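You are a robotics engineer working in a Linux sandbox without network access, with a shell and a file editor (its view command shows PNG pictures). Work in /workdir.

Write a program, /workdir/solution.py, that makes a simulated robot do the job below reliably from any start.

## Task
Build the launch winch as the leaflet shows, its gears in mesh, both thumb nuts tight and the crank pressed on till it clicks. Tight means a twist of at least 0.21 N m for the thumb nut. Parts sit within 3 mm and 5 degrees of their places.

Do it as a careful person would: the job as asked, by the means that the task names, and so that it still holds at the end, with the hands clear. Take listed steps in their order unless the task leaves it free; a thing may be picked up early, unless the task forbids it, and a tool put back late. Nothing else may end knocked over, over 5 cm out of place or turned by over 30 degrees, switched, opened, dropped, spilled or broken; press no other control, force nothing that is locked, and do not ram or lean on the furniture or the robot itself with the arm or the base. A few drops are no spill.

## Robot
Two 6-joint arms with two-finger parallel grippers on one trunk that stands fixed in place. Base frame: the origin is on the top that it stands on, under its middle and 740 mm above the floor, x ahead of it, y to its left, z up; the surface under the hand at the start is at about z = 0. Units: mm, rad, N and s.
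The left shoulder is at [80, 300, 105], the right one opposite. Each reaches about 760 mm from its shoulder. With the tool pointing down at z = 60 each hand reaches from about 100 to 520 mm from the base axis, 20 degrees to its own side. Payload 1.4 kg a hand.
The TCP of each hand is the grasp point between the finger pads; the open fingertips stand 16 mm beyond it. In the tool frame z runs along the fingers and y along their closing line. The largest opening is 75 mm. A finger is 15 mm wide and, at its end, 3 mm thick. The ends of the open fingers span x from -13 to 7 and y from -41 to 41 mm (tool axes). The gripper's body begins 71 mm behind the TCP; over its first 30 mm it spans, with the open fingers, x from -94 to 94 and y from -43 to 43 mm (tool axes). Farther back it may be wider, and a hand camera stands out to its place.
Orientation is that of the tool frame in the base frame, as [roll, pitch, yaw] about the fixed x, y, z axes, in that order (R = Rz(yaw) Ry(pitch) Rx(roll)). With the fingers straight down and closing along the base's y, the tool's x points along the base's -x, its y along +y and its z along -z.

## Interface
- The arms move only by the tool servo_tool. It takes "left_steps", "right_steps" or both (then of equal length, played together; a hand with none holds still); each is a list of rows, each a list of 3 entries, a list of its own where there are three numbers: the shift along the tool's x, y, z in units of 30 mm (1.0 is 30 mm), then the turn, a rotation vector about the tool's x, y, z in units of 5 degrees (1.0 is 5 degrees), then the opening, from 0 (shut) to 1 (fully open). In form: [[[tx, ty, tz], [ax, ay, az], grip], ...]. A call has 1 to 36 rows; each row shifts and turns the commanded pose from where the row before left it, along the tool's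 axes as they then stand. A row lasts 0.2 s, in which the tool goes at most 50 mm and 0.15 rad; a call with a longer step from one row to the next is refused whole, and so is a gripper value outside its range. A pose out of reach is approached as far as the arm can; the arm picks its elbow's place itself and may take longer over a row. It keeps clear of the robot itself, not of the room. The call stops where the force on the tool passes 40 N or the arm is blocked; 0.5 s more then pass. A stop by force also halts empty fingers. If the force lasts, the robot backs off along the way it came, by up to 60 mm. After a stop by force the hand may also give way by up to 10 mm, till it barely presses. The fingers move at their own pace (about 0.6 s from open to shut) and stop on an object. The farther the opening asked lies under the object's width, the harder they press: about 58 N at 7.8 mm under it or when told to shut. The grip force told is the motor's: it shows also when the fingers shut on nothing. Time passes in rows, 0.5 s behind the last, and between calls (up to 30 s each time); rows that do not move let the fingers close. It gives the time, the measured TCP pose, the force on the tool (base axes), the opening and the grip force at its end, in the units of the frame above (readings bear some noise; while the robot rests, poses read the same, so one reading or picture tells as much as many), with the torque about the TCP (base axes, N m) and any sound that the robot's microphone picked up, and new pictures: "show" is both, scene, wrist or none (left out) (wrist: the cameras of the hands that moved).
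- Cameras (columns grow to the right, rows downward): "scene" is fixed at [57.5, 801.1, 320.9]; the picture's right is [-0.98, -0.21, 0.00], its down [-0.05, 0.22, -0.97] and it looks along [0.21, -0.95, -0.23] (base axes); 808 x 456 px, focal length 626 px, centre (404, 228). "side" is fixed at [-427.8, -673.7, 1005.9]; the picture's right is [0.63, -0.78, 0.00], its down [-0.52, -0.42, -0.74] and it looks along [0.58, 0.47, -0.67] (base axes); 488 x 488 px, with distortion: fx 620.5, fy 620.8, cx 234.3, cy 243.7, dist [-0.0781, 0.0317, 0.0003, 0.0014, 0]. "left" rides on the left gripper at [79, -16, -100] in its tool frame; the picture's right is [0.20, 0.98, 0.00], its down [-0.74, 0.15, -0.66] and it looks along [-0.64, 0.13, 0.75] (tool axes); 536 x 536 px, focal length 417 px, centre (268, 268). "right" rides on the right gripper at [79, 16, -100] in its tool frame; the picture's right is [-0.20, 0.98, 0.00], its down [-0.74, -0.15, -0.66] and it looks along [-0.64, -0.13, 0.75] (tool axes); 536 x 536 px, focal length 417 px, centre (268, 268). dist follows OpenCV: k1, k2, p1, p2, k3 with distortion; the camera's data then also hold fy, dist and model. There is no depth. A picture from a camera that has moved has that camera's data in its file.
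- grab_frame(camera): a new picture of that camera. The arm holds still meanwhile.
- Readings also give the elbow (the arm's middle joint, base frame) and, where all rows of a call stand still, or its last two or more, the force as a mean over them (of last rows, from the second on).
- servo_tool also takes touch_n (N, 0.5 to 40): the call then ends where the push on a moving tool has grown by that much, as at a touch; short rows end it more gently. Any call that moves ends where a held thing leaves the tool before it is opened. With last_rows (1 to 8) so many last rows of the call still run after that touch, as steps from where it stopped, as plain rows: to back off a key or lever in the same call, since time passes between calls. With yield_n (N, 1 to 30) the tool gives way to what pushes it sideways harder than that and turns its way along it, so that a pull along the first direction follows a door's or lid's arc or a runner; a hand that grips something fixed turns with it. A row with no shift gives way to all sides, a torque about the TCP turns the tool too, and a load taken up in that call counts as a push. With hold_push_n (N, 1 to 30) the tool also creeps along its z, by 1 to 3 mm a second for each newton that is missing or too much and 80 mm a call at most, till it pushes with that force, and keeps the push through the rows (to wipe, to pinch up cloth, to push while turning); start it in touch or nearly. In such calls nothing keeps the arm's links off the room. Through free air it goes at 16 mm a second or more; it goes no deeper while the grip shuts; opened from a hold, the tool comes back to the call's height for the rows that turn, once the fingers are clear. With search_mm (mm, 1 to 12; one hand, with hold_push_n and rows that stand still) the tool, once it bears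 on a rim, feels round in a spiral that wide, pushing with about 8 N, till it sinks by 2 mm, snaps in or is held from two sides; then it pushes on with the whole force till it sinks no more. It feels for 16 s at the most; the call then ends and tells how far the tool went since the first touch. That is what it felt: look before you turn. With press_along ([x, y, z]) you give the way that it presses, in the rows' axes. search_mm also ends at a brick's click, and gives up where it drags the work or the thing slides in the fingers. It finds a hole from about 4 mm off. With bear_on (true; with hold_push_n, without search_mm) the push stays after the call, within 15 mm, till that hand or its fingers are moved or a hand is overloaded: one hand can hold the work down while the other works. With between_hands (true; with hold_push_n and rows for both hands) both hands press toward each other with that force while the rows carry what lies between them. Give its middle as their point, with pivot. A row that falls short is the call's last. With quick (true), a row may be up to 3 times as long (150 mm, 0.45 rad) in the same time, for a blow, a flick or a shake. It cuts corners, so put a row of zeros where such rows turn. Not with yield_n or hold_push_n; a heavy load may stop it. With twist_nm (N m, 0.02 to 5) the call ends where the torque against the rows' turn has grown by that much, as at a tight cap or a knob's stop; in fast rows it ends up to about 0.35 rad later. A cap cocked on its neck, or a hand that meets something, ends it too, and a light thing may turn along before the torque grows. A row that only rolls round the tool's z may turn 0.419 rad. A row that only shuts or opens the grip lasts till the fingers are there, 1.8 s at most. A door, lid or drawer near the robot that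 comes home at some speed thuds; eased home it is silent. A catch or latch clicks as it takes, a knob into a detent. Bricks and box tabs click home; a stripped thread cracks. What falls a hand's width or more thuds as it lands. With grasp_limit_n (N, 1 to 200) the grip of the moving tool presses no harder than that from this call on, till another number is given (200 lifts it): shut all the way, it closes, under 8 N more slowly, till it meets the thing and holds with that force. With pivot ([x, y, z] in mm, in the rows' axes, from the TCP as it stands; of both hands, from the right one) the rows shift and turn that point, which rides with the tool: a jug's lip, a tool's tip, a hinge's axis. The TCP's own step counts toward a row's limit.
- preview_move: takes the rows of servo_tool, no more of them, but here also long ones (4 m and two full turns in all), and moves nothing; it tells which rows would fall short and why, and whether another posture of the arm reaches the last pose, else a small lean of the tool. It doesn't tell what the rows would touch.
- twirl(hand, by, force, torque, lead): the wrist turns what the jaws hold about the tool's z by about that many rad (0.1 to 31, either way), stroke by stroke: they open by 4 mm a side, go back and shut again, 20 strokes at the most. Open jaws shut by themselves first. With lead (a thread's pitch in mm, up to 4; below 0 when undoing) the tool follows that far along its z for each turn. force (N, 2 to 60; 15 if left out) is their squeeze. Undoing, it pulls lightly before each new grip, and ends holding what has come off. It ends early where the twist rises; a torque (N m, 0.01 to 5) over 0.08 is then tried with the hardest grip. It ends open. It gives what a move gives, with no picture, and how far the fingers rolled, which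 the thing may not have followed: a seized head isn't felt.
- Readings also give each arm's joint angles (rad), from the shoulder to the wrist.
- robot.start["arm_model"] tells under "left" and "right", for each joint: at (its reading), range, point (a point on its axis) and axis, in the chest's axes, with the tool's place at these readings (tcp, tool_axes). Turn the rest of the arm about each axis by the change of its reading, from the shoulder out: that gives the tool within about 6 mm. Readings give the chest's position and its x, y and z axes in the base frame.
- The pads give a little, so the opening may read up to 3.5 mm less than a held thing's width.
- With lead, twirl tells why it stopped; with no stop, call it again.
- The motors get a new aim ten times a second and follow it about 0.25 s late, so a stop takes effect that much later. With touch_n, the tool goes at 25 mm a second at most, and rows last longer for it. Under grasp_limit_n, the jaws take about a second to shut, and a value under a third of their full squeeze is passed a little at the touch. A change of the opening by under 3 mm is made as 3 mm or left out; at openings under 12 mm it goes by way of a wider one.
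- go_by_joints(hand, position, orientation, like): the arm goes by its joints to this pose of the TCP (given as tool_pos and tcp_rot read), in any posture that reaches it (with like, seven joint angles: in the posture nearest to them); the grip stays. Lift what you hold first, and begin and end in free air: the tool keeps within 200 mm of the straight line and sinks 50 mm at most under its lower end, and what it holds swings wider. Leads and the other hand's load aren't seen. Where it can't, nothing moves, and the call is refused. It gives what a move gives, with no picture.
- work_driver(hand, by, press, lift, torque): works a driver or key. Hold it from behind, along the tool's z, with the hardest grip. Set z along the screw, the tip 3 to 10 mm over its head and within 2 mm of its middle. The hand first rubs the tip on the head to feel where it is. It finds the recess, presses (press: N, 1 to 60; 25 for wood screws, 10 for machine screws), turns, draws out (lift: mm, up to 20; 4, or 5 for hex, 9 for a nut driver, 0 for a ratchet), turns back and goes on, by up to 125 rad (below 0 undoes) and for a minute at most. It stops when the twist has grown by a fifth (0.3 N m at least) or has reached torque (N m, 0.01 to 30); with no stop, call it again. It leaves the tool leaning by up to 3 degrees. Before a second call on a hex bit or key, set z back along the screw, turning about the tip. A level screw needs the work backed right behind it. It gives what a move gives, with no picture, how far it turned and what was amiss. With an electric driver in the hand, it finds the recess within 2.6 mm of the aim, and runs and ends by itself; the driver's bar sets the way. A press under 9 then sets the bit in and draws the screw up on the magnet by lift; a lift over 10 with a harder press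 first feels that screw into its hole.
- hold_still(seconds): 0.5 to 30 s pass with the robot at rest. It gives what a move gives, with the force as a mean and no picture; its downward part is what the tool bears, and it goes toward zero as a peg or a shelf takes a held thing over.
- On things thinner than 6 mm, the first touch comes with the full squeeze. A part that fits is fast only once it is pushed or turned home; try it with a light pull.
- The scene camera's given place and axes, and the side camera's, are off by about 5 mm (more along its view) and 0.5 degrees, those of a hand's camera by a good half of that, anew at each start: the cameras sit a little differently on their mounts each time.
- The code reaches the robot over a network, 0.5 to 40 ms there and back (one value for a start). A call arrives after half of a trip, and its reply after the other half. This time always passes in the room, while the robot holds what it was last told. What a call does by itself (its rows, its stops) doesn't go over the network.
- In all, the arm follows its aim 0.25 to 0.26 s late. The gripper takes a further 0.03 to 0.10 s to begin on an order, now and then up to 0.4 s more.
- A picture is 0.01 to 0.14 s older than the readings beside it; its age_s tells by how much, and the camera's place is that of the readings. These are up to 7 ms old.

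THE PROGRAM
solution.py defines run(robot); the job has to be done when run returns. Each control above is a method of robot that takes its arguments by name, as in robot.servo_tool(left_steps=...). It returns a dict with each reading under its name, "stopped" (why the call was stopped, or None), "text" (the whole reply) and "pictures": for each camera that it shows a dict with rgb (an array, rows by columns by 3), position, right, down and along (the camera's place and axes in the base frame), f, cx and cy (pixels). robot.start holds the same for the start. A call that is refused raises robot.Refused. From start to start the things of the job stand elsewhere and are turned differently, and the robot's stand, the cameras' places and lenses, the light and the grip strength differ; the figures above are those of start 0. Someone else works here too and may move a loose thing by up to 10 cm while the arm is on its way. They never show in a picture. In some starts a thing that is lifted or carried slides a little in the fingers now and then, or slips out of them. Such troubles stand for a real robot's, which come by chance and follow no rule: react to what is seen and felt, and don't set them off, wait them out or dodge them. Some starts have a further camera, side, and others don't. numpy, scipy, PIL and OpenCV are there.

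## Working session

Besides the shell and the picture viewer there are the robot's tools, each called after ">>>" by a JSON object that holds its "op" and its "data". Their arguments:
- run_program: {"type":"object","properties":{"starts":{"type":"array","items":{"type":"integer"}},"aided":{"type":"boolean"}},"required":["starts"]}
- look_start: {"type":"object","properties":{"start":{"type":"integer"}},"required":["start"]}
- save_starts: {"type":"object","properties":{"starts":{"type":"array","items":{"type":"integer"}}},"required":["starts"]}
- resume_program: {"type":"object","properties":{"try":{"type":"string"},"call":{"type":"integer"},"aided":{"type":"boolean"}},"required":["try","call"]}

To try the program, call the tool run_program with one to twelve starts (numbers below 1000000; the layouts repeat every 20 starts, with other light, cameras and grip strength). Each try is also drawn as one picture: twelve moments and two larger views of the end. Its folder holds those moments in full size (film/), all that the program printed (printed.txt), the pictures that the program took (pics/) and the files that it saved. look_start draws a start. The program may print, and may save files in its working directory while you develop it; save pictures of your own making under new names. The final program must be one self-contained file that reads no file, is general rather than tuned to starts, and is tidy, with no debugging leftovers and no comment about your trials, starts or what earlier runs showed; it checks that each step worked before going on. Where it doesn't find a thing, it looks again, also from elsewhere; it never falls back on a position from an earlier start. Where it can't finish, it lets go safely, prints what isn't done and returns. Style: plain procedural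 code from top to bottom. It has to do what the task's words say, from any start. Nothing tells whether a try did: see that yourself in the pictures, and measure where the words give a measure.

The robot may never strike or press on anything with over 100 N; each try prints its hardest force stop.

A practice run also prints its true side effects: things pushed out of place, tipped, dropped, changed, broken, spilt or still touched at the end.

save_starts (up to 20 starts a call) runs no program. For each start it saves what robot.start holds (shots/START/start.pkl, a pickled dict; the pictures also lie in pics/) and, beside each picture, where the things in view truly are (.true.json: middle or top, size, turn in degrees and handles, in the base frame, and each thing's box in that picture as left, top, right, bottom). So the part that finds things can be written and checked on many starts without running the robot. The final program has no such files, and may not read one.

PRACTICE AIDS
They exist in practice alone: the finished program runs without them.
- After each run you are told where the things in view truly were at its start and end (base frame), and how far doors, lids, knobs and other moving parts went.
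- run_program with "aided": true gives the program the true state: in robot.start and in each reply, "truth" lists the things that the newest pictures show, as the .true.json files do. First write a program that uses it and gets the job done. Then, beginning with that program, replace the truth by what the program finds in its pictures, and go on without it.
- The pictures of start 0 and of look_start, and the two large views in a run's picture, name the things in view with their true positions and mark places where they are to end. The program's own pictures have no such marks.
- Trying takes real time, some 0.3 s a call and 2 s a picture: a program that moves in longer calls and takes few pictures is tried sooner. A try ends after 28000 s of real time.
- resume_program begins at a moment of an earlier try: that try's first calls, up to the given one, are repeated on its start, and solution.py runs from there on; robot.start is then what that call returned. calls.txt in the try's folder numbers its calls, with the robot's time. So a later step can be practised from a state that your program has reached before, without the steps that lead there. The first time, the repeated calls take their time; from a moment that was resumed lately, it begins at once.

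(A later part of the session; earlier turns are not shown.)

View /workdir/v/a.png

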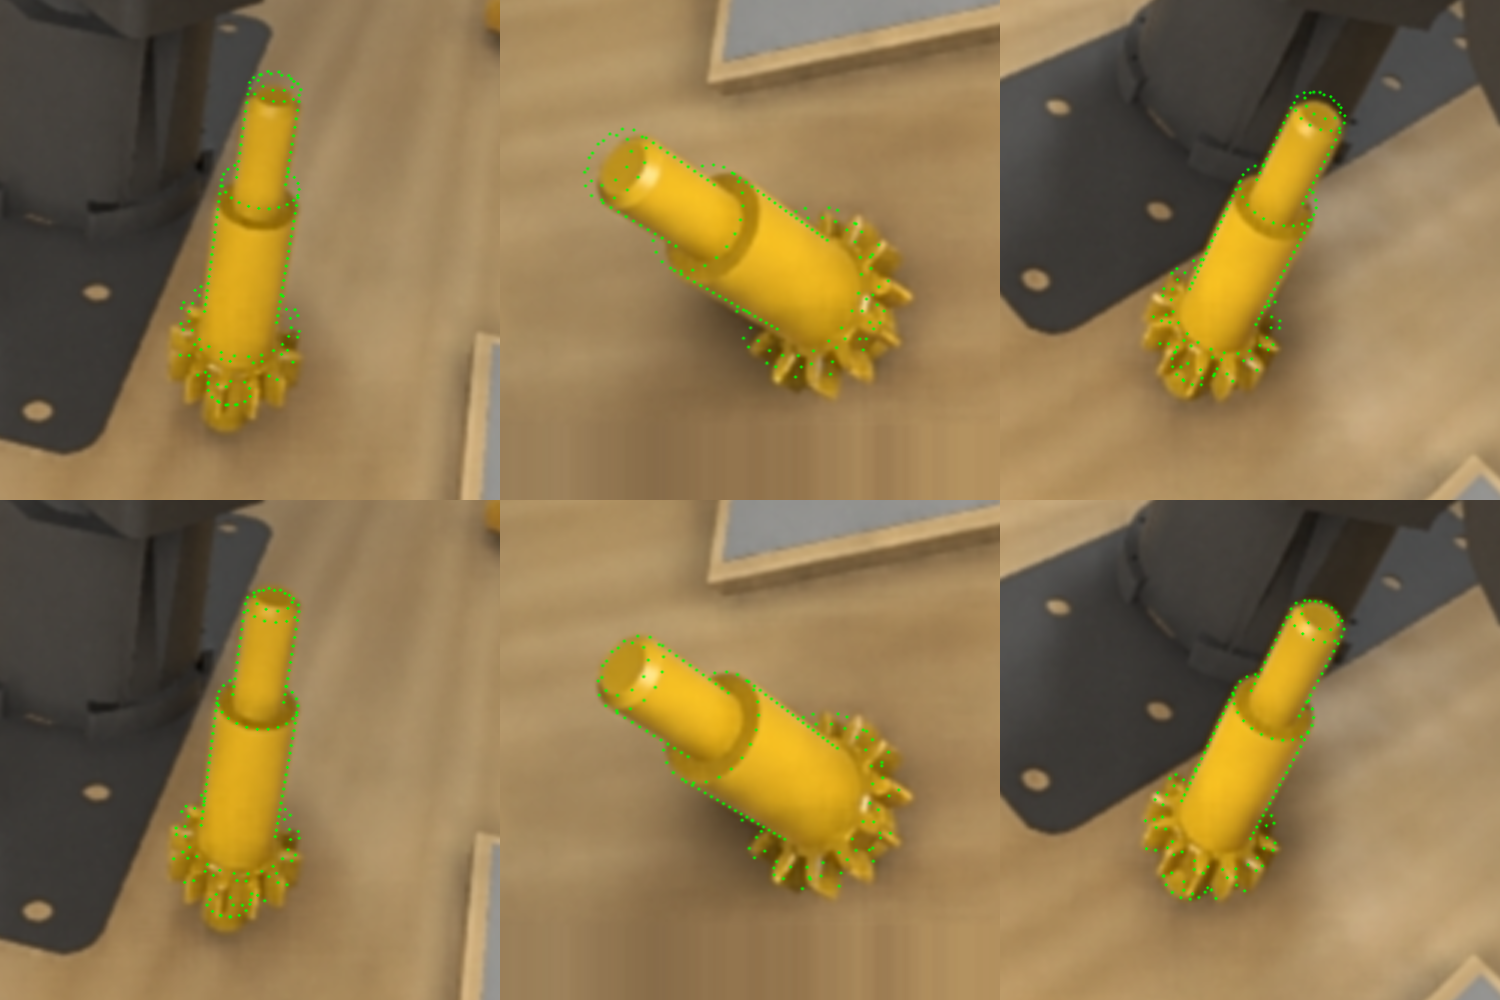

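```bash
cd /workdir && ls && wc -l src/* && cat build.sh
```

```text
__pycache__
build.sh
cal.py
cal2.py
cal3.py
cal4.py
cal5.py
cal6.py
dbg.py
dev.py
ed.py
exp1.py
exp2.py
kin.py
mock.py
mont.py
pics
runs
shots
solution.py
src
start0
t1.py
t10.py
t11.py
t12.py
t13.py
t14.py
t15.py
t16.py
t17.py
t18.py
t19.py
t2.py
t3.py
t4.py
t5.py
t6.py
t7.py
t8.py
t9.py
tr
trace.txt
v
vw.py
x1.py
x2.py
x3.py
x4.py
x5.py
x6.py
x7.py
  100 src/a_base.py
  168 src/b_shapes.py
  118 src/c_arm.py
  278 src/d_vision.py
  258 src/e_room.py
   45 src/f_find.py
  322 src/g_parts.py
  149 src/h_search.py
  166 src/i_plan.py
  147 src/j_hands.py
  129 src/k_fit.py
  106 src/l_fasten.py
  120 src/m_job.py
 2106 total
#!/bin/bash
# build.sh            -> final program ; build.sh x.py -> dev build
cd /workdir
python3 - "$@" <<'P'
import glob,sys
parts=[open(f).read().strip('\n') for f in sorted(glob.glob('src/[a-y]*.py'))]
if len(sys.argv)>1: parts+=[open(f).read() for f in ['dbg.py']+sys.argv[1:]]
open('solution.py','w').write('\n\n\n'.join(parts)+'\n')
P
python3 -m py_compile solution.py && wc -l solution.py
```

```bash
cd /workdir && cat src/a_base.py src/b_shapes.py src/c_arm.py
```

```text
"""Builds the launch winch with two soft arms, guided by the hand cameras.

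The arms' readings are some degrees off, so every picture of the board also
corrects a model of the arm. Parts are found by colour and outline, measured
again in the fingers, and fitted with a light push. Units: mm, rad, N.
"""
from types import SimpleNamespace

import cv2
import numpy as np
from scipy.spatial import ConvexHull
from scipy.spatial.transform import Rotation

HANDS = ('right', 'left')
SIDE = {'right': -1.0, 'left': 1.0}
X, Y, Z = np.eye(3)
DOWN = np.diag([-1.0, 1.0, -1.0, 1.0])
DEG = np.pi / 180

world = SimpleNamespace()


class Trouble(Exception):
    """A step did not work."""


# ---------------------------------------------------------------- poses

def pose(position=(0, 0, 0), turn=(0, 0, 0)):
    """A 4 x 4 pose from a position and a rotation vector."""
    T = np.eye(4)
    T[:3, :3] = cv2.Rodrigues(np.array(turn, float))[0]
    T[:3, 3] = position
    return T


def spin(axis, angle):
    return pose(turn=np.asarray(axis) * angle)


def inverse(T):
    return np.linalg.inv(T)


def carry(T, points):
    return np.asarray(points, float) @ T[:3, :3].T + T[:3, 3]


def turn_of(T):
    return Rotation.from_matrix(T[:3, :3]).as_rotvec()


def offset(A, B):
    """The shift and turn that lead from pose A to pose B, in A's axes."""
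    D = inverse(A) @ B
    return np.r_[D[:3, 3], turn_of(D)]


def nudged(T, step):
    return T @ pose(step[:3], step[3:])


def shifted(T, shift):
    return pose(shift) @ T


def turned_about(T, point, turn):
    return pose(point, turn) @ pose(-np.asarray(point)) @ T


def between(A, B, share):
    return nudged(A, offset(A, B) * share)


def unit(v):
    return v / (np.linalg.norm(v, axis=-1, keepdims=True) + 1e-12)


def angle_between(a, b):
    return np.arccos(np.clip(unit(a) @ unit(b), -1, 1))


def aligned(T, axis):
    """T turned about its origin, the shortest way, till its z is that axis."""
    return turned_about(T, T[:3, 3], unit(np.cross(T[:3, 2], axis)) * angle_between(T[:3, 2], axis))


def wrapped(angle, period=2 * np.pi):
    return (angle + period / 2) % period - period / 2


def heading(v):
    return np.arctan2(v[1], v[0])


def tool_turn(yaw, lean):
    """Fingers down, the camera looking toward yaw, the tips leaning ahead."""
    return spin(Z, yaw) @ spin(Y, -lean) @ DOWN


# ---------------------------------------------------------------- the kit

def prism(radius, low, high, at=(0, 0), half=(0, 0), teeth=0, rims='tb', step=2.0):
    """An upright cylinder, gear or rounded slab; rims tells which of its edges show."""
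    return SimpleNamespace(radius=radius, low=low, high=high, at=np.array(at, float),
                           half=np.array(half, float), teeth=teeth, rims=rims, step=step)


def ring(radius, height, at=(0, 0), half=(0, 0), step=2.0):
    """A line on a surface, such as a hole's rim."""
    return prism(radius, height, height, at, half, rims='t', step=step)


BOARD_TOP, PLATE_TOP, POST_TOP, STUD_TOP = 8.6, 26.6, 72.6, 92.6
BOARD_MIDDLE, BOARD_HALF = np.array([35.0, 0.0]), np.array([150.0, 320.0])
HOLES, HOLE_DEPTH = (57.0, 17.0, -23.0, -63.0), 14.0
POSTS = (105.0, -105.0)
RACK, RACK_TOP = [(-60.0, y) for y in (178.0, 214.0, 250.0, 286.0)], 21.5
BRIDGE_REST = (123.0, 0.0, 18.6)
PEG = (130.0, 200.0)
KNOB = 23.5
TOOTH_DEPTH, TOOTH_TIP, TOOTH_ROOT = 4.05, 0.093, 0.334
FIRST_TOOTH = {12: 0.0, 28: np.pi / 28}
WHEEL, SMALL_WHEEL = prism(30, 0.8, 7.6, teeth=28), prism(14.1, 7.6, 17.2, teeth=12, rims='t')

SHAPES = {
    'mat': [prism(1, 0, BOARD_TOP - 0.3, BOARD_MIDDLE, BOARD_HALF - 1, rims=''),
            ring(0.1, BOARD_TOP, BOARD_MIDDLE, BOARD_HALF - 4.1, step=8)],
    'frame': [prism(8.3, BOARD_TOP, PLATE_TOP - 0.3, half=(27.7, 111.7), rims='t', step=5),
              *[ring(radius, PLATE_TOP + 0.3, (0, HOLES[0])) for radius in (8.7, 12.2)],
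              *[ring(radius, PLATE_TOP + 0.3, (0, HOLES[3])) for radius in (10.0, 12.9)],
              *[ring(4.8, PLATE_TOP - 0.7, (0, y), step=3) for y in HOLES],
              *[prism(8, PLATE_TOP, POST_TOP, (0, y), rims='t', step=3) for y in POSTS],
              *[prism(3.9, POST_TOP, STUD_TOP - 1, (0, y), rims='') for y in POSTS],
              prism(3, BOARD_TOP, RACK_TOP - 0.2, (-60, 232), (11, 67), rims='t', step=5),
              *[ring(5.7, RACK_TOP - 0.3, at, step=3) for at in RACK],
              *[prism(0.5, BOARD_TOP, BRIDGE_REST[2], (123, y), (19.5, 4.5), rims='') for y in (85, -85)],
              prism(4.4, BOARD_TOP, 17, PEG, rims='t')],
    'axle': [prism(5, 1.7, 68.3), ring(3.5, 70), ring(3.5, 0)],
    'pinion': [prism(5, 1.7, 15, rims='b'), ring(3.5, 0), prism(14.1, 15.2, 22.6, teeth=12),
               prism(7.9, 22.6, 59.2, rims='t'), prism(5, 59.2, 82.5, rims='t'), ring(3.5, 84)],
    'short spacer': [prism(9, 0.4, 8.6), ring(5.4, 8.8), ring(5.4, 0.2)],
    'tall spacer': [prism(9, 0.4, 17.6), ring(5.4, 17.8), ring(5.4, 0.2)],
    'blue gear': [WHEEL, SMALL_WHEEL, prism(8, 17.2, 44.5, rims='t'), ring(5.05, 44.6)],
    'green gear': [WHEEL, SMALL_WHEEL, prism(8, 17.2, 35.5, rims='t'), ring(5.05, 35.6)],
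    'drum': [WHEEL, prism(15.1, 7.6, 24.7, rims='b'), prism(19.1, 24.7, 26.5), ring(5.05, 26.7)],
    'bridge': [prism(13.1, 0.5, 6.5, half=(0, 105), rims='b', step=4), ring(13.1, 7.6, half=(0, 105), step=4),
               *[ring(5.2, 6.5, (0, y), step=3) for y in HOLES], *[ring(4.1, 6.5, (0, y), step=3) for y in POSTS],
               *[ring(radius, 8.1, (0, y), step=3) for radius in (7.8, 11.0) for y in HOLES[::3]]],
    'nut': [prism(7.6, 0.3, 5.2, rims='b'), prism(13.5, 5.2, 13.6), ring(4, 13.7)],
    'crank': [prism(10.5, 0.3, 17.7), ring(5.3, 0.1), prism(0.5, 12.4, 17.6, (19.2, 0), (9.8, 5.1)),
              prism(6.4, 21.5, 35.5, (KNOB, 0), rims=''), prism(4.4, 17.6, 39, (KNOB, 0), rims='t', step=2.5)],
}


def tooth_radius(p, angle):
    """A gear's radius at this angle."""
    from_tooth = np.abs(wrapped((angle - FIRST_TOOTH[p.teeth]) * p.teeth)) / (2 * np.pi)
    return p.radius - TOOTH_DEPTH * np.clip((from_tooth - TOOTH_TIP) / (TOOTH_ROOT - TOOTH_TIP), 0, 1)


def side_distance(p, xy, toothed=False):
    """How far these points lie outside a prism's outline."""
    x, y = xy[..., 0] - p.at[0], xy[..., 1] - p.at[1]
    radius = tooth_radius(p, np.arctan2(y, x)) if toothed and p.teeth else p.radius
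    dx, dy = np.abs(x) - p.half[0], np.abs(y) - p.half[1]
    return np.hypot(np.maximum(dx, 0), np.maximum(dy, 0)) + np.minimum(np.maximum(dx, dy), 0) - radius


def solids(kind):
    return [p for p in SHAPES[kind] if p.high > p.low]


def distance_to(kind, T, points):
    """How far these points lie outside a thing."""
    local = carry(inverse(T), points)
    nearest = np.full(local.shape[:-1], np.inf)
    for p in solids(kind):
        side = side_distance(p, local)
        end = np.maximum(p.low - local[..., 2], local[..., 2] - p.high)
        outside = np.hypot(np.maximum(side, 0), np.maximum(end, 0))
        nearest = np.minimum(nearest, outside + np.minimum(np.maximum(side, end), 0))
    return nearest


def outline(p):
    """A prism's outline as a closed polygon, counter-clockwise."""
    if p.teeth:
        corners = np.arange(p.teeth)[:, None] + np.array([-TOOTH_ROOT, -TOOTH_TIP, TOOTH_TIP, TOOTH_ROOT])
        angle = FIRST_TOOTH[p.teeth] + corners.ravel() * 2 * np.pi / p.teeth
        return p.at + tooth_radius(p, angle)[:, None] * np.c_[np.cos(angle), np.sin(angle)]
    angle = (np.arange(64) + 0.5) * np.pi / 32
    way = np.c_[np.cos(angle), np.sin(angle)]
    return p.at + p.radius * way + np.sign(way) * p.half


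def rim_samples(p):
    """Points along a prism's outline and the outline's direction there."""
    corners = outline(p)
    sides = np.roll(corners, -1, 0) - corners
    if p.teeth:
        flank = np.tile([0, 0, 2, 2], p.teeth) + 4 * np.repeat(np.arange(p.teeth), 4)
        share = np.tile([0.3, 0.75, 0.25, 0.7], p.teeth)
        return corners[flank] + share[:, None] * sides[flank], unit(sides[flank])
    ends = np.cumsum(np.linalg.norm(sides, axis=1))
    count = max(10, int(ends[-1] / p.step))
    way = (np.arange(count) + 0.5) * ends[-1] / count
    index = np.searchsorted(ends, way)
    along = unit(sides[index])
    return corners[index] + sides[index] - along * (ends[index] - way)[:, None], along


def at_height(xy, height):
    return np.c_[xy, np.full(len(xy), float(height))]


def edges_of(kind, T, eye):
    """Points on a thing's rims and flanks as seen from the eye, with their directions, in its own axes."""
    eye = carry(inverse(T), eye)
    points, ways = [], []
    for p in SHAPES[kind]:
        xy, along = rim_samples(p)
        for rim, height in (('t', p.high), ('b', p.low)):
            if rim in p.rims:
                points.append(at_height(xy, height))
                ways.append(at_height(along, 0))
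        reach = np.linalg.norm(eye[:2] - p.at)
        if p.high - p.low > 3 and not p.teeth and not p.half.any() and reach > 2 * p.radius:
            heights = np.arange(p.low + 1, p.high - 0.9, p.step)
            for angle in heading(eye[:2] - p.at) + np.array([1, -1]) * np.arccos(p.radius / reach):
                spot = p.at + p.radius * np.array([np.cos(angle), np.sin(angle)])
                points.append(np.c_[np.tile(spot, (len(heights), 1)), heights])
                ways.append(np.tile(Z, (len(heights), 1)))
    return np.vstack(points), np.vstack(ways)


def hidden_by(kind, T, eye, points, margin):
    """Which points the thing hides from the eye, were it thicker by the margin."""
    back = inverse(T)
    start = carry(back, points)
    ray = carry(back, eye) - start
    rise = np.where(np.abs(ray[:, 2]) < 1e-6, 1e-6, ray[:, 2])
    clear = (0.8 + 3 * max(margin, 0)) / np.linalg.norm(ray, axis=1)
    hidden = np.zeros(len(start), bool)
    for p in solids(kind):
        a, b = (p.low + 0.1 - start[:, 2]) / rise, (p.high - 0.1 - start[:, 2]) / rise
        first, last = np.maximum(np.minimum(a, b), clear), np.minimum(np.maximum(a, b), 1)
        closest = ((p.at - start[:, :2]) * ray[:, :2]).sum(1) / ((ray[:, :2] ** 2).sum(1) + 1e-9)
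        shares = np.c_[np.linspace(first, last, 5).T, np.clip(closest, first, last)]
        depth = side_distance(p, start[:, None, :2] + shares[..., None] * ray[:, None, :2], True).min(1)
        hidden |= (first < last) & (depth < margin)
    return hidden


# A finger's corners in tool axes, y counted from its gripping face.
FINGER = {name: np.array(corner) for name, corner in dict(
    tip_near=(6.4, 0, 14.7), tip_far=(-5.0, 0.1, 15.0), tip_back=(6.0, 2.8, 14.8), knuckle=(5.9, 7.5, -12.0),
    back=(6.2, 22.3, -48.0), pad_far=(-17.6, 0.1, 1.1), flank_far=(-52.6, 2.5, -37.5), root_near=(7.0, 3.3, -66.0),
    root_back=(6.5, 26.0, -66.0), root_far=(-78.0, 4.0, -66.0), root_far_back=(-78.0, 22.0, -66.0)).items()}
FINGER_PIECES = (('tip_near', 'tip_far', 'tip_back', 'knuckle', 'pad_far', 'flank_far', 'root_near'),
                 ('knuckle', 'back', 'flank_far', 'root_near', 'root_back', 'root_far', 'root_far_back'))
RAIL, SLIDER = np.array([4.8, 0, -72.9]), np.array([11.2, 0, -66.7])


def finger_corners(names, side, opening):
    return (np.array([FINGER[name] for name in names]) + [0, opening / 2, 0]) * [1, side, 1]


# ---------------------------------------------------------------- the arms

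JOINTS = [0, 1, 3, 4, 5, 6]
SAG = np.array([0, -0.5, 0.2, -1.5, -3.0, 0]) * DEG
ARM_DOUBT = np.r_[np.array([0.7, 1.0, 1.0, 2.0, 2.0, 2.5]) * DEG, np.array([0.01, 0.8, 0.8, 1.2, 1.5, 0.3]) * DEG,
                  [0.3, 0.3, 0.8], np.full(3, 0.2 * DEG), [1.5, 1.0, 1.0]]
JOINT_NOISE = np.array([0.06, 0.05, 0.05, 0.07, 0.1, 0.12]) * DEG
ARM_STATES = len(ARM_DOUBT)


def read_tool(hand, reply=None):
    reply = reply or world.reply
    return pose(reply[hand + '_tool_pos'], Rotation.from_euler('xyz', reply[hand + '_tcp_rot']).as_rotvec())


def axes_pose(axes, position):
    return pose(position, Rotation.from_matrix(np.array(axes).T).as_rotvec())


def make_arm(start, hand):
    """The arm's chain, from the model that the robot gives."""
    model = start['arm_model'][hand]
    chest = axes_pose(start['chest axes'], start['chest position'])
    arm = SimpleNamespace(hand=hand, at=np.array(model['at'])[JOINTS], limits=np.array(model['range'])[JOINTS],
                          points=carry(chest, np.array(model['point'])[JOINTS]),
                          axes=unit(np.array(model['axis'])[JOINTS] @ chest[:3, :3].T),
                          tool=chest @ axes_pose(model['tool_axes'], model['tcp']), held=None, grip=1.0,
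                          parked=False, grey=None, slip=np.eye(4))
    arm.screws = [np.vstack([np.c_[np.cross(np.eye(3), axis), np.cross(point, axis)], np.zeros(4)])
                  for point, axis in zip(arm.points, arm.axes)]
    base, shoulder, elbow, wrist, cross, roll = arm.points
    centre = cross + arm.axes[4] * ((roll - cross) @ arm.axes[4])
    arm.centre = carry(inverse(arm.tool), centre)
    arm.shoulder = np.array([np.linalg.norm((shoulder - base)[:2]), shoulder[2]])
    arm.lengths = np.linalg.norm([elbow - shoulder, wrist - elbow, centre - wrist], axis=1)
    arm.signs = np.sign(np.sum(arm.axes * [Z, Y, Y, Y, X, Z], axis=1))
    arm.zero = arm.at - arm.signs * link_angles(arm, arm.tool[None])[0]
    picture = start['pictures'][hand]
    camera = axes_pose([picture['right'], picture['down'], picture['along']], picture['position'])
    arm.mount = inverse(read_tool(hand, start)) @ camera
    arm.states = slice(HANDS.index(hand) * ARM_STATES, (HANDS.index(hand) + 1) * ARM_STATES)
    return arm


def link_angles(arm, tools):
    """The angles between the links for these tool poses; nan where they are out of reach."""
    centre = tools[:, :3, :3] @ arm.centre + tools[:, :3, 3] - arm.points[0] * [1, 1, 0]
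    swing = np.arctan2(centre[:, 1], centre[:, 0])
    R = Rotation.from_rotvec(-swing[:, None] * Z).as_matrix() @ tools[:, :3, :3] @ DOWN[:3, :3]
    pitch, tip = np.arctan2(R[:, 0, 2], R[:, 2, 2]), -np.arcsin(np.clip(R[:, 1, 2], -1, 1))
    roll = np.arctan2(R[:, 1, 0], R[:, 1, 1])
    upper, fore, hand = arm.lengths
    out = np.hypot(centre[:, 0], centre[:, 1]) + hand * np.sin(pitch) - arm.shoulder[0]
    up = centre[:, 2] + hand * np.cos(pitch) - arm.shoulder[1]
    cosine = (out ** 2 + up ** 2 - upper ** 2 - fore ** 2) / (2 * upper * fore)
    bend = np.arccos(np.where(np.abs(cosine) < 1, cosine, np.nan))
    lift = np.arctan2(out, up) - np.arctan2(fore * np.sin(bend), upper + fore * np.cos(bend))
    return np.c_[swing, lift, bend, pitch - lift - bend, tip, roll]


def joints_for(arm, tools):
    return arm.zero + arm.signs * link_angles(arm, np.reshape(tools, (-1, 4, 4)))


def chain(arm, joints):
    """The tool's pose, and each joint's point and axis, for one or many sets of joint angles."""
    T, points, axes = np.eye(4), [], []
    for i, (point, axis) in enumerate(zip(arm.points, arm.axes)):
        angle = (joints[..., i] - arm.at[i])[..., None, None]
        T = T @ (np.eye(4) + np.sin(angle) * arm.screws[i] + (1 - np.cos(angle)) * arm.screws[i] @ arm.screws[i])
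        points.append(T[..., :3, :3] @ point + T[..., :3, 3])
        axes.append(T[..., :3, :3] @ axis)
    return T @ arm.tool, np.stack(points, -2), np.stack(axes, -2)


def joint_errors(arm, joints, state):
    """By how much the joints truly differ from their readings: offsets, and sag under the hand's weight."""
    T, points, axes = chain(arm, joints)
    levers = np.cross(axes, (T @ [-30, 0, -130, 1])[..., None, :3] - points)[..., 2] / 300
    return state[:6] + (SAG + state[6:12]) * levers


def true_tool(arm, joints, state=None):
    state = world.state[arm.states] if state is None else state
    return shifted(chain(arm, joints + joint_errors(arm, joints, state))[0], state[18:21])


def readings_for(arm, tools):
    """What the joints read when the tool truly has these poses; nan where they are out of reach."""
    state = world.state[arm.states]
    joints = joints_for(arm, shifted(tools, -state[18:21]))
    return joints - joint_errors(arm, joints - state[:6], state)


def leeway(arm, joints):
    """How far the nearest joint is from the end of its range."""
    return np.nan_to_num(np.minimum(joints - arm.limits[:, 0], arm.limits[:, 1] - joints), nan=-1).min(-1)


def joints_now(arm):
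    return joints_for(arm, read_tool(arm.hand))[0]


def tool_now(arm):
    """The tool's true pose: the model's, and what the last picture showed it to be off by."""
    return arm.slip @ true_tool(arm, joints_now(arm))


def camera_mount(arm, state=None):
    state = world.state[arm.states] if state is None else state
    return nudged(arm.mount, state[12:18])


def board_pose(state=None):
    x, y, z, yaw = (world.state if state is None else state)[-4:]
    return pose((x, y, z), Z * yaw)
```

```bash
cd /workdir && cat src/d_vision.py
```

```text
# ---------------------------------------------------------------- pictures

def project(view, camera, points):
    local = carry(inverse(camera), points)
    return local[..., :2] / np.maximum(local[..., 2:], 1.0) * view.focal + view.centre


def ray_through(view, pixel):
    return view.camera[:3, :3] @ np.r_[(np.asarray(pixel) - view.centre) / view.focal, 1.0]


def on_level(view, pixel, height):
    """Where a pixel's ray meets a level plane."""
    ray, eye = ray_through(view, pixel), view.camera[:3, 3]
    return eye + ray * (height - eye[2]) / min(ray[2], -1e-3)


def fill(mask, pixels, value=1):
    cv2.fillPoly(mask, [np.round(np.clip(pixels, -4000, 4000) * 8).astype(np.int32)], value, shift=3)


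def hull(pixels):
    return cv2.convexHull(np.float32(pixels))[:, 0]


def hand_mask(view, arm, opening):
    """Where the hand itself is in its camera's picture."""
    mask = np.zeros(view.size, np.uint8)
    mount = camera_mount(arm)
    for side in (1, -1):
        for names in FINGER_PIECES:
            fill(mask, hull(project(view, mount, finger_corners(names, side, opening))))
    body = [SLIDER + (x, y, z) for x in (0, 15) for y in (-60, 60) for z in (0, -28)]
    fill(mask, hull(project(view, mount, body)))
    return cv2.dilate(mask, np.ones((7, 7), np.uint8)) > 0


def finger_depths(arm, opening):
    """For each pixel of the hand's camera, how far off the fingers are."""
    lens, back = arm.lens, inverse(camera_mount(arm))
    rays = np.dstack([(np.dstack(np.indices(lens.size)[::-1]) - lens.centre) / lens.focal, np.ones(lens.size)])
    depths = np.full(lens.size, 1000.0)
    for side in (1, -1):
        for names in FINGER_PIECES:
            planes = ConvexHull(carry(back, finger_corners(names, side, opening))).equations
            rates = rays @ planes[:, :3].T + 1e-12
            enter, leave = np.where(rates < 0, -planes[:, 3] / rates, 0).max(2), np.where(rates > 0, -planes[:, 3] / rates, 1000).min(2)
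            depths = np.where(enter < leave, np.minimum(enter, depths), depths)
    return cv2.erode(depths, np.ones((5, 5)))


def make_view(arm, picture):
    """A picture, readied for measuring, with the camera's pose as the arm's model has it."""
    rgb = np.float32(picture['rgb'])
    world.pictures += 1
    view = SimpleNamespace(arm=arm, number=world.pictures, size=rgb.shape[:2], focal=picture['f'], joints=joints_now(arm),
                           centre=np.array([picture['cx'], picture['cy']]) - 0.5,
                           opening=world.reply[arm.hand + '_grip_width'], rgb=cv2.GaussianBlur(rgb, (0, 0), 0.8),
                           tones=cv2.GaussianBlur(np.sqrt(rgb + 4), (0, 0), 0.6))
    place_view(view)
    return view


def place_view(view):
    view.camera = true_tool(view.arm, view.joints) @ camera_mount(view.arm)
    view.mask = hand_mask(view, view.arm, view.opening)


def sample(image, pixels):
    return cv2.remap(image, np.float32(pixels), None, cv2.INTER_LINEAR, borderMode=cv2.BORDER_REPLICATE)


def in_sight(view, pixels):
    spots = np.clip(np.round(pixels), 0, np.array(view.size[::-1]) - 1).astype(int)
    return (np.abs(pixels - view.centre) < view.centre - 4).all(-1) & ~view.mask[spots[..., 1], spots[..., 0]]


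def before_hand(view, camera, points):
    """Which points of a held part are in the picture and not behind the fingers."""
    pixels, depth = project(view, camera, points), carry(inverse(camera), points)[..., 2]
    spots = np.clip(np.round(pixels), 0, np.array(view.size[::-1]) - 1).astype(int)
    fingers = view.arm.held.fingers[spots[..., 1], spots[..., 0]]
    inside = (np.abs(pixels - view.centre) < view.centre - 4).all(-1)
    return in_sight(view, pixels) | inside & (depth > 10) & (depth < np.where(fingers < 1000, fingers - 1, 150))


def pixels_and_normals(view, camera, points, ways):
    pixels = project(view, camera, points)
    along = unit(project(view, camera, points + 0.1 * ways) - pixels)
    return pixels, along[:, ::-1] * [-1, 1]


def nearest_edges(view, pixels, normals, reach):
    """For each pixel, how far along its normal the likeliest edge lies, and how strong it is."""
    steps = np.arange(-reach - 1, reach + 1.01, 0.5)
    line = pixels[:, None] + steps[None, :, None] * normals[:, None]
    along = (normals[:, ::-1] * [1, -1])[:, None]
    profile = sum(sample(view.tones, line + k * along) for k in (-1, 0, 1)) / 3
    rise = profile[:, 2:] - profile[:, :-2]
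    slope = np.linalg.norm(rise, axis=2) if rise.ndim == 3 else np.maximum(rise, 0)
    steps = steps[2:-2]
    peaks = (slope[:, 1:-1] >= slope[:, :-2]) & (slope[:, 1:-1] > slope[:, 2:])
    merit = slope[:, 1:-1] * peaks * np.exp(-0.8 * (steps / reach) ** 2)
    best, rows = merit.argmax(1), np.arange(len(pixels))
    before, top, after = (slope[rows, best + k] for k in range(3))
    fine = np.clip(0.25 * (before - after) / np.minimum(before - 2 * top + after, -1e-6), -0.3, 0.3)
    return steps[best] + fine, top * peaks.any(1)


def edge_score(view, pixels, normals, shifts):
    """How well edges show at these pixels, for each shift of them all."""
    spots = pixels[None] + shifts[:, None]
    step = np.linalg.norm(sample(view.tones, spots + normals) - sample(view.tones, spots - normals), axis=2)
    return np.minimum(step, 1.5).mean(1)


def grid(reach, step):
    steps = np.arange(-reach, reach + 1e-6, step)
    return np.stack(np.meshgrid(steps, steps), -1).reshape(-1, 2)


def best_shift(view, T, points, ways, reach, step):
    """Swings a pose round the camera to where its edges show best; gives the score and the pose, in camera axes."""
    pixels, normals = pixels_and_normals(view, inverse(T), points, ways)
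    shifts = grid(reach, step)
    scores = edge_score(view, pixels, normals, shifts)
    before, after = (np.r_[(pixels.mean(0) + shift - view.centre) / view.focal, 1] for shift in (0, shifts[scores.argmax()]))
    return scores.max(), pose(turn=np.cross(unit(before), unit(after))) @ T


def rarity(normals):
    """Weights that let the few edges across a long thing count as much as the many along it."""
    return ((normals @ np.linalg.inv(normals.T @ normals + 3 * np.eye(2))) * normals).sum(1)


def fit_edges(sights, start, doubt, reaches, centre=None):
    """Moves a pose till the edges that ride on it lie on the pictures' edges.

    sights(T) lists (view, camera, points, directions), the last two in T's axes. doubt is the
    covariance of the pose round its centre. Gives the pose, its covariance and the share of edges found.
    """
    centre = start if centre is None else centre
    T, belief, found = start, np.linalg.inv(doubt), 0.0
    information = belief
    for reach in reaches:
        seen = [sight for sight in sights(T) if len(sight[2])]
        if not seen:
            return T, doubt, 0.0
        slopes, gaps, strengths, sides = [], [], [], []
        for view, camera, points, ways in seen:
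            pixels, normals = pixels_and_normals(view, inverse(T) @ camera, points, ways)
            gap, strength = nearest_edges(view, pixels, normals, reach)
            moved = [project(view, inverse(nudged(T, step)) @ camera, points) for step in np.eye(6) * 1e-4]
            slopes.append((((np.array(moved) - pixels) * normals).sum(2) / 1e-4).T)
            gaps.append(gap)
            strengths.append(strength)
            sides.append(normals)
        slopes, gaps, strengths = np.vstack(slopes), np.concatenate(gaps), np.concatenate(strengths)
        trust = np.clip((strengths - 0.15) / 0.7, 0, 1) / max(1.0, reach / 3) ** 2
        step, home = np.zeros(6), offset(T, centre)
        for scale in (reach, reach / 2, reach / 3, reach / 4):
            weights = trust / (1 + ((gaps - slopes @ step) / max(scale, 0.5)) ** 2) ** 2
            information = belief + slopes.T @ (slopes * weights[:, None])
            step = np.linalg.solve(information, slopes.T @ (weights * gaps) + belief @ home)
        T = nudged(T, step)
        found = np.average((np.abs(gaps - slopes @ step) < 1.0) & (strengths > 0.25), weights=rarity(np.vstack(sides)))
    return T, np.linalg.inv(information), found


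def things_in(view, but=None):
    """Kind and pose of all that is known to be about."""
    things = [('frame', board_pose())] if world.board_found else []
    things += [(part.kind, part.pose) for part in world.parts if part is not but]
    held = view.arm.held
    if held and held is not but:
        things.append((held.kind, view.camera @ inverse(camera_mount(view.arm)) @ held.pose))
    return things


def visible_edges(view, camera, kind, T, others):
    """Those edges of a thing that the camera should see, in the thing's axes."""
    eye = camera[:3, 3]
    points, ways = edges_of(kind, T, eye)
    held = view.arm.held and view.arm.held.kind == kind
    keep = before_hand(view, camera, carry(T, points)) if held else in_sight(view, project(view, camera, carry(T, points)))
    points, ways = points[keep], ways[keep]
    for other, at, margin in [(kind, T, -0.15)] + [(other, at, 0.7) for other, at in others]:
        if len(points):
            keep = ~hidden_by(other, at, eye, carry(T, points), margin)
            points, ways = points[keep], ways[keep]
    return points, ways


def calibrate_mount(arm, views):
    """Finds how the camera sits on the hand, from the outline of the open fingers."""
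    def gripper_edges(view):
        inward = -SIDE[arm.hand]
        lines = [(RAIL + inward * 9 * Y, RAIL + inward * 30 * Y, 10), (SLIDER - inward * 12 * Y, SLIDER - inward * 2 * Y, 6)]
        for side in (1, -1):
            for a, b, count in (('tip_back', 'knuckle', 14), ('knuckle', 'back', 14), ('tip_near', 'tip_far', 6),
                                ('tip_far', 'pad_far', 10), ('pad_far', 'flank_far', 14), ('tip_near', 'tip_back', 2)):
                lines.append((*finger_corners((a, b), side, view.opening), count))
        points = np.vstack([np.linspace(0.9 * a + 0.1 * b, 0.1 * a + 0.9 * b, count) for a, b, count in lines])
        ways = np.vstack([np.tile(unit(b - a), (count, 1)) for a, b, count in lines])
        keep = (np.abs(project(view, arm.mount, points) - view.centre) < view.centre - 20).all(1)
        return points[keep], ways[keep]

    def sights(T):
        return [(view, np.eye(4), *gripper_edges(view)) for view in views]

    edges = [gripper_edges(view) for view in views]
    trials = []
    for step in [(x, y, z) for x, y in grid(7, 1) for z in (-8, -4, 0, 4, 8)]:
        mount = arm.mount @ pose(step)
        trials.append((sum(edge_score(view, *pixels_and_normals(view, mount, *edge), np.zeros((1, 2)))[0]
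                           for view, edge in zip(views[:2], edges)), step))
    start, centre = inverse(arm.mount @ pose(max(trials)[1])), inverse(arm.mount)
    doubt = np.diag(np.r_[np.full(3, 3.0), np.full(3, 0.25 * DEG)] ** 2)
    T, _, found = fit_edges(sights, start, doubt, (8, 6, 4, 3, 2, 2), centre)
    arm.mount = inverse(T)
    return found


def board_in_camera(view, state, joints):
    arm = view.arm
    return inverse(true_tool(arm, joints, state[arm.states]) @ camera_mount(arm, state[arm.states])) @ board_pose(state)


def register(view, starts=None):
    """Measures the camera's pose against the board and corrects the arm's model with it (a Kalman step)."""
    place_view(view)
    expected = board_in_camera(view, world.state, view.joints)
    by_state = np.zeros((6, len(world.state)))
    for i in [*range(len(world.state))[view.arm.states], -4, -3, -2, -1]:
        state = world.state.copy()
        state[i] += 1e-4
        by_state[:, i] = offset(expected, board_in_camera(view, state, view.joints)) / 1e-4
    by_joint = np.array([offset(expected, board_in_camera(view, world.state, view.joints + step))
                         for step in np.diag(JOINT_NOISE)]).T
    doubt = by_state @ world.doubt @ by_state.T + by_joint @ by_joint.T + np.diag([0.02] * 3 + [2e-7] * 3)
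    board, things = board_pose(), things_in(view)[1:]
    warmth = SimpleNamespace(focal=view.focal, centre=view.centre,
                             tones=12 * np.log(view.tones[..., 0] / view.tones[..., 2]))

    def frame_sights(T):
        return [(view, np.eye(4), *visible_edges(view, board @ inverse(T), 'frame', board, things))]

    def sights(T):
        border = visible_edges(view, board @ inverse(T), 'mat', board, things + [('frame', board)])
        return frame_sights(T) + [(warmth, np.eye(4), *border)]

    if starts:
        starts = [fit_edges(frame_sights, T, doubt, (6, 5, 4, 3), expected)[0] for T in starts]
        reaches = (10, 6, 4, 3, 2, 2)
    else:
        (_, _, points, ways), (_, _, border, _) = sights(expected)
        every = np.vstack([points, border])
        if len(every) < 12:
            return 0.0
        spread = np.array([project(view, inverse(nudged(expected, step)), every) for step in np.linalg.cholesky(doubt).T])
        spread -= project(view, inverse(expected), every)
        reach = np.clip(3 * np.median(np.sqrt((spread ** 2).sum((0, 2)))), 4, 70)
        starts, reaches = [expected], (reach, max(3, reach / 2), 3, 2, 2)
        if reach > 7 and len(points) > 100:
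            starts, reaches = [best_shift(view, expected, points, ways, reach, 2)[1]], (10, 8, 6, 5, 4, 3, 2, 2)
        elif reach > 20:
            return 0.0
    T, left, found = max((fit_edges(sights, T, doubt, reaches, expected) for T in starts), key=lambda fit: fit[2])
    change = offset(expected, T)
    if found < (0.5 if reaches[0] < 10 else 0.7) or change @ np.linalg.solve(doubt, change) > 60:
        return 0.0
    gain = world.doubt @ by_state.T @ np.linalg.inv(doubt)
    world.state = world.state + gain @ change
    world.doubt = world.doubt - gain @ (doubt - left) @ gain.T
    view.camera = board_pose() @ inverse(T)
    for part in world.parts:
        part.pose = board_pose() @ inverse(board) @ part.pose
    return found
```

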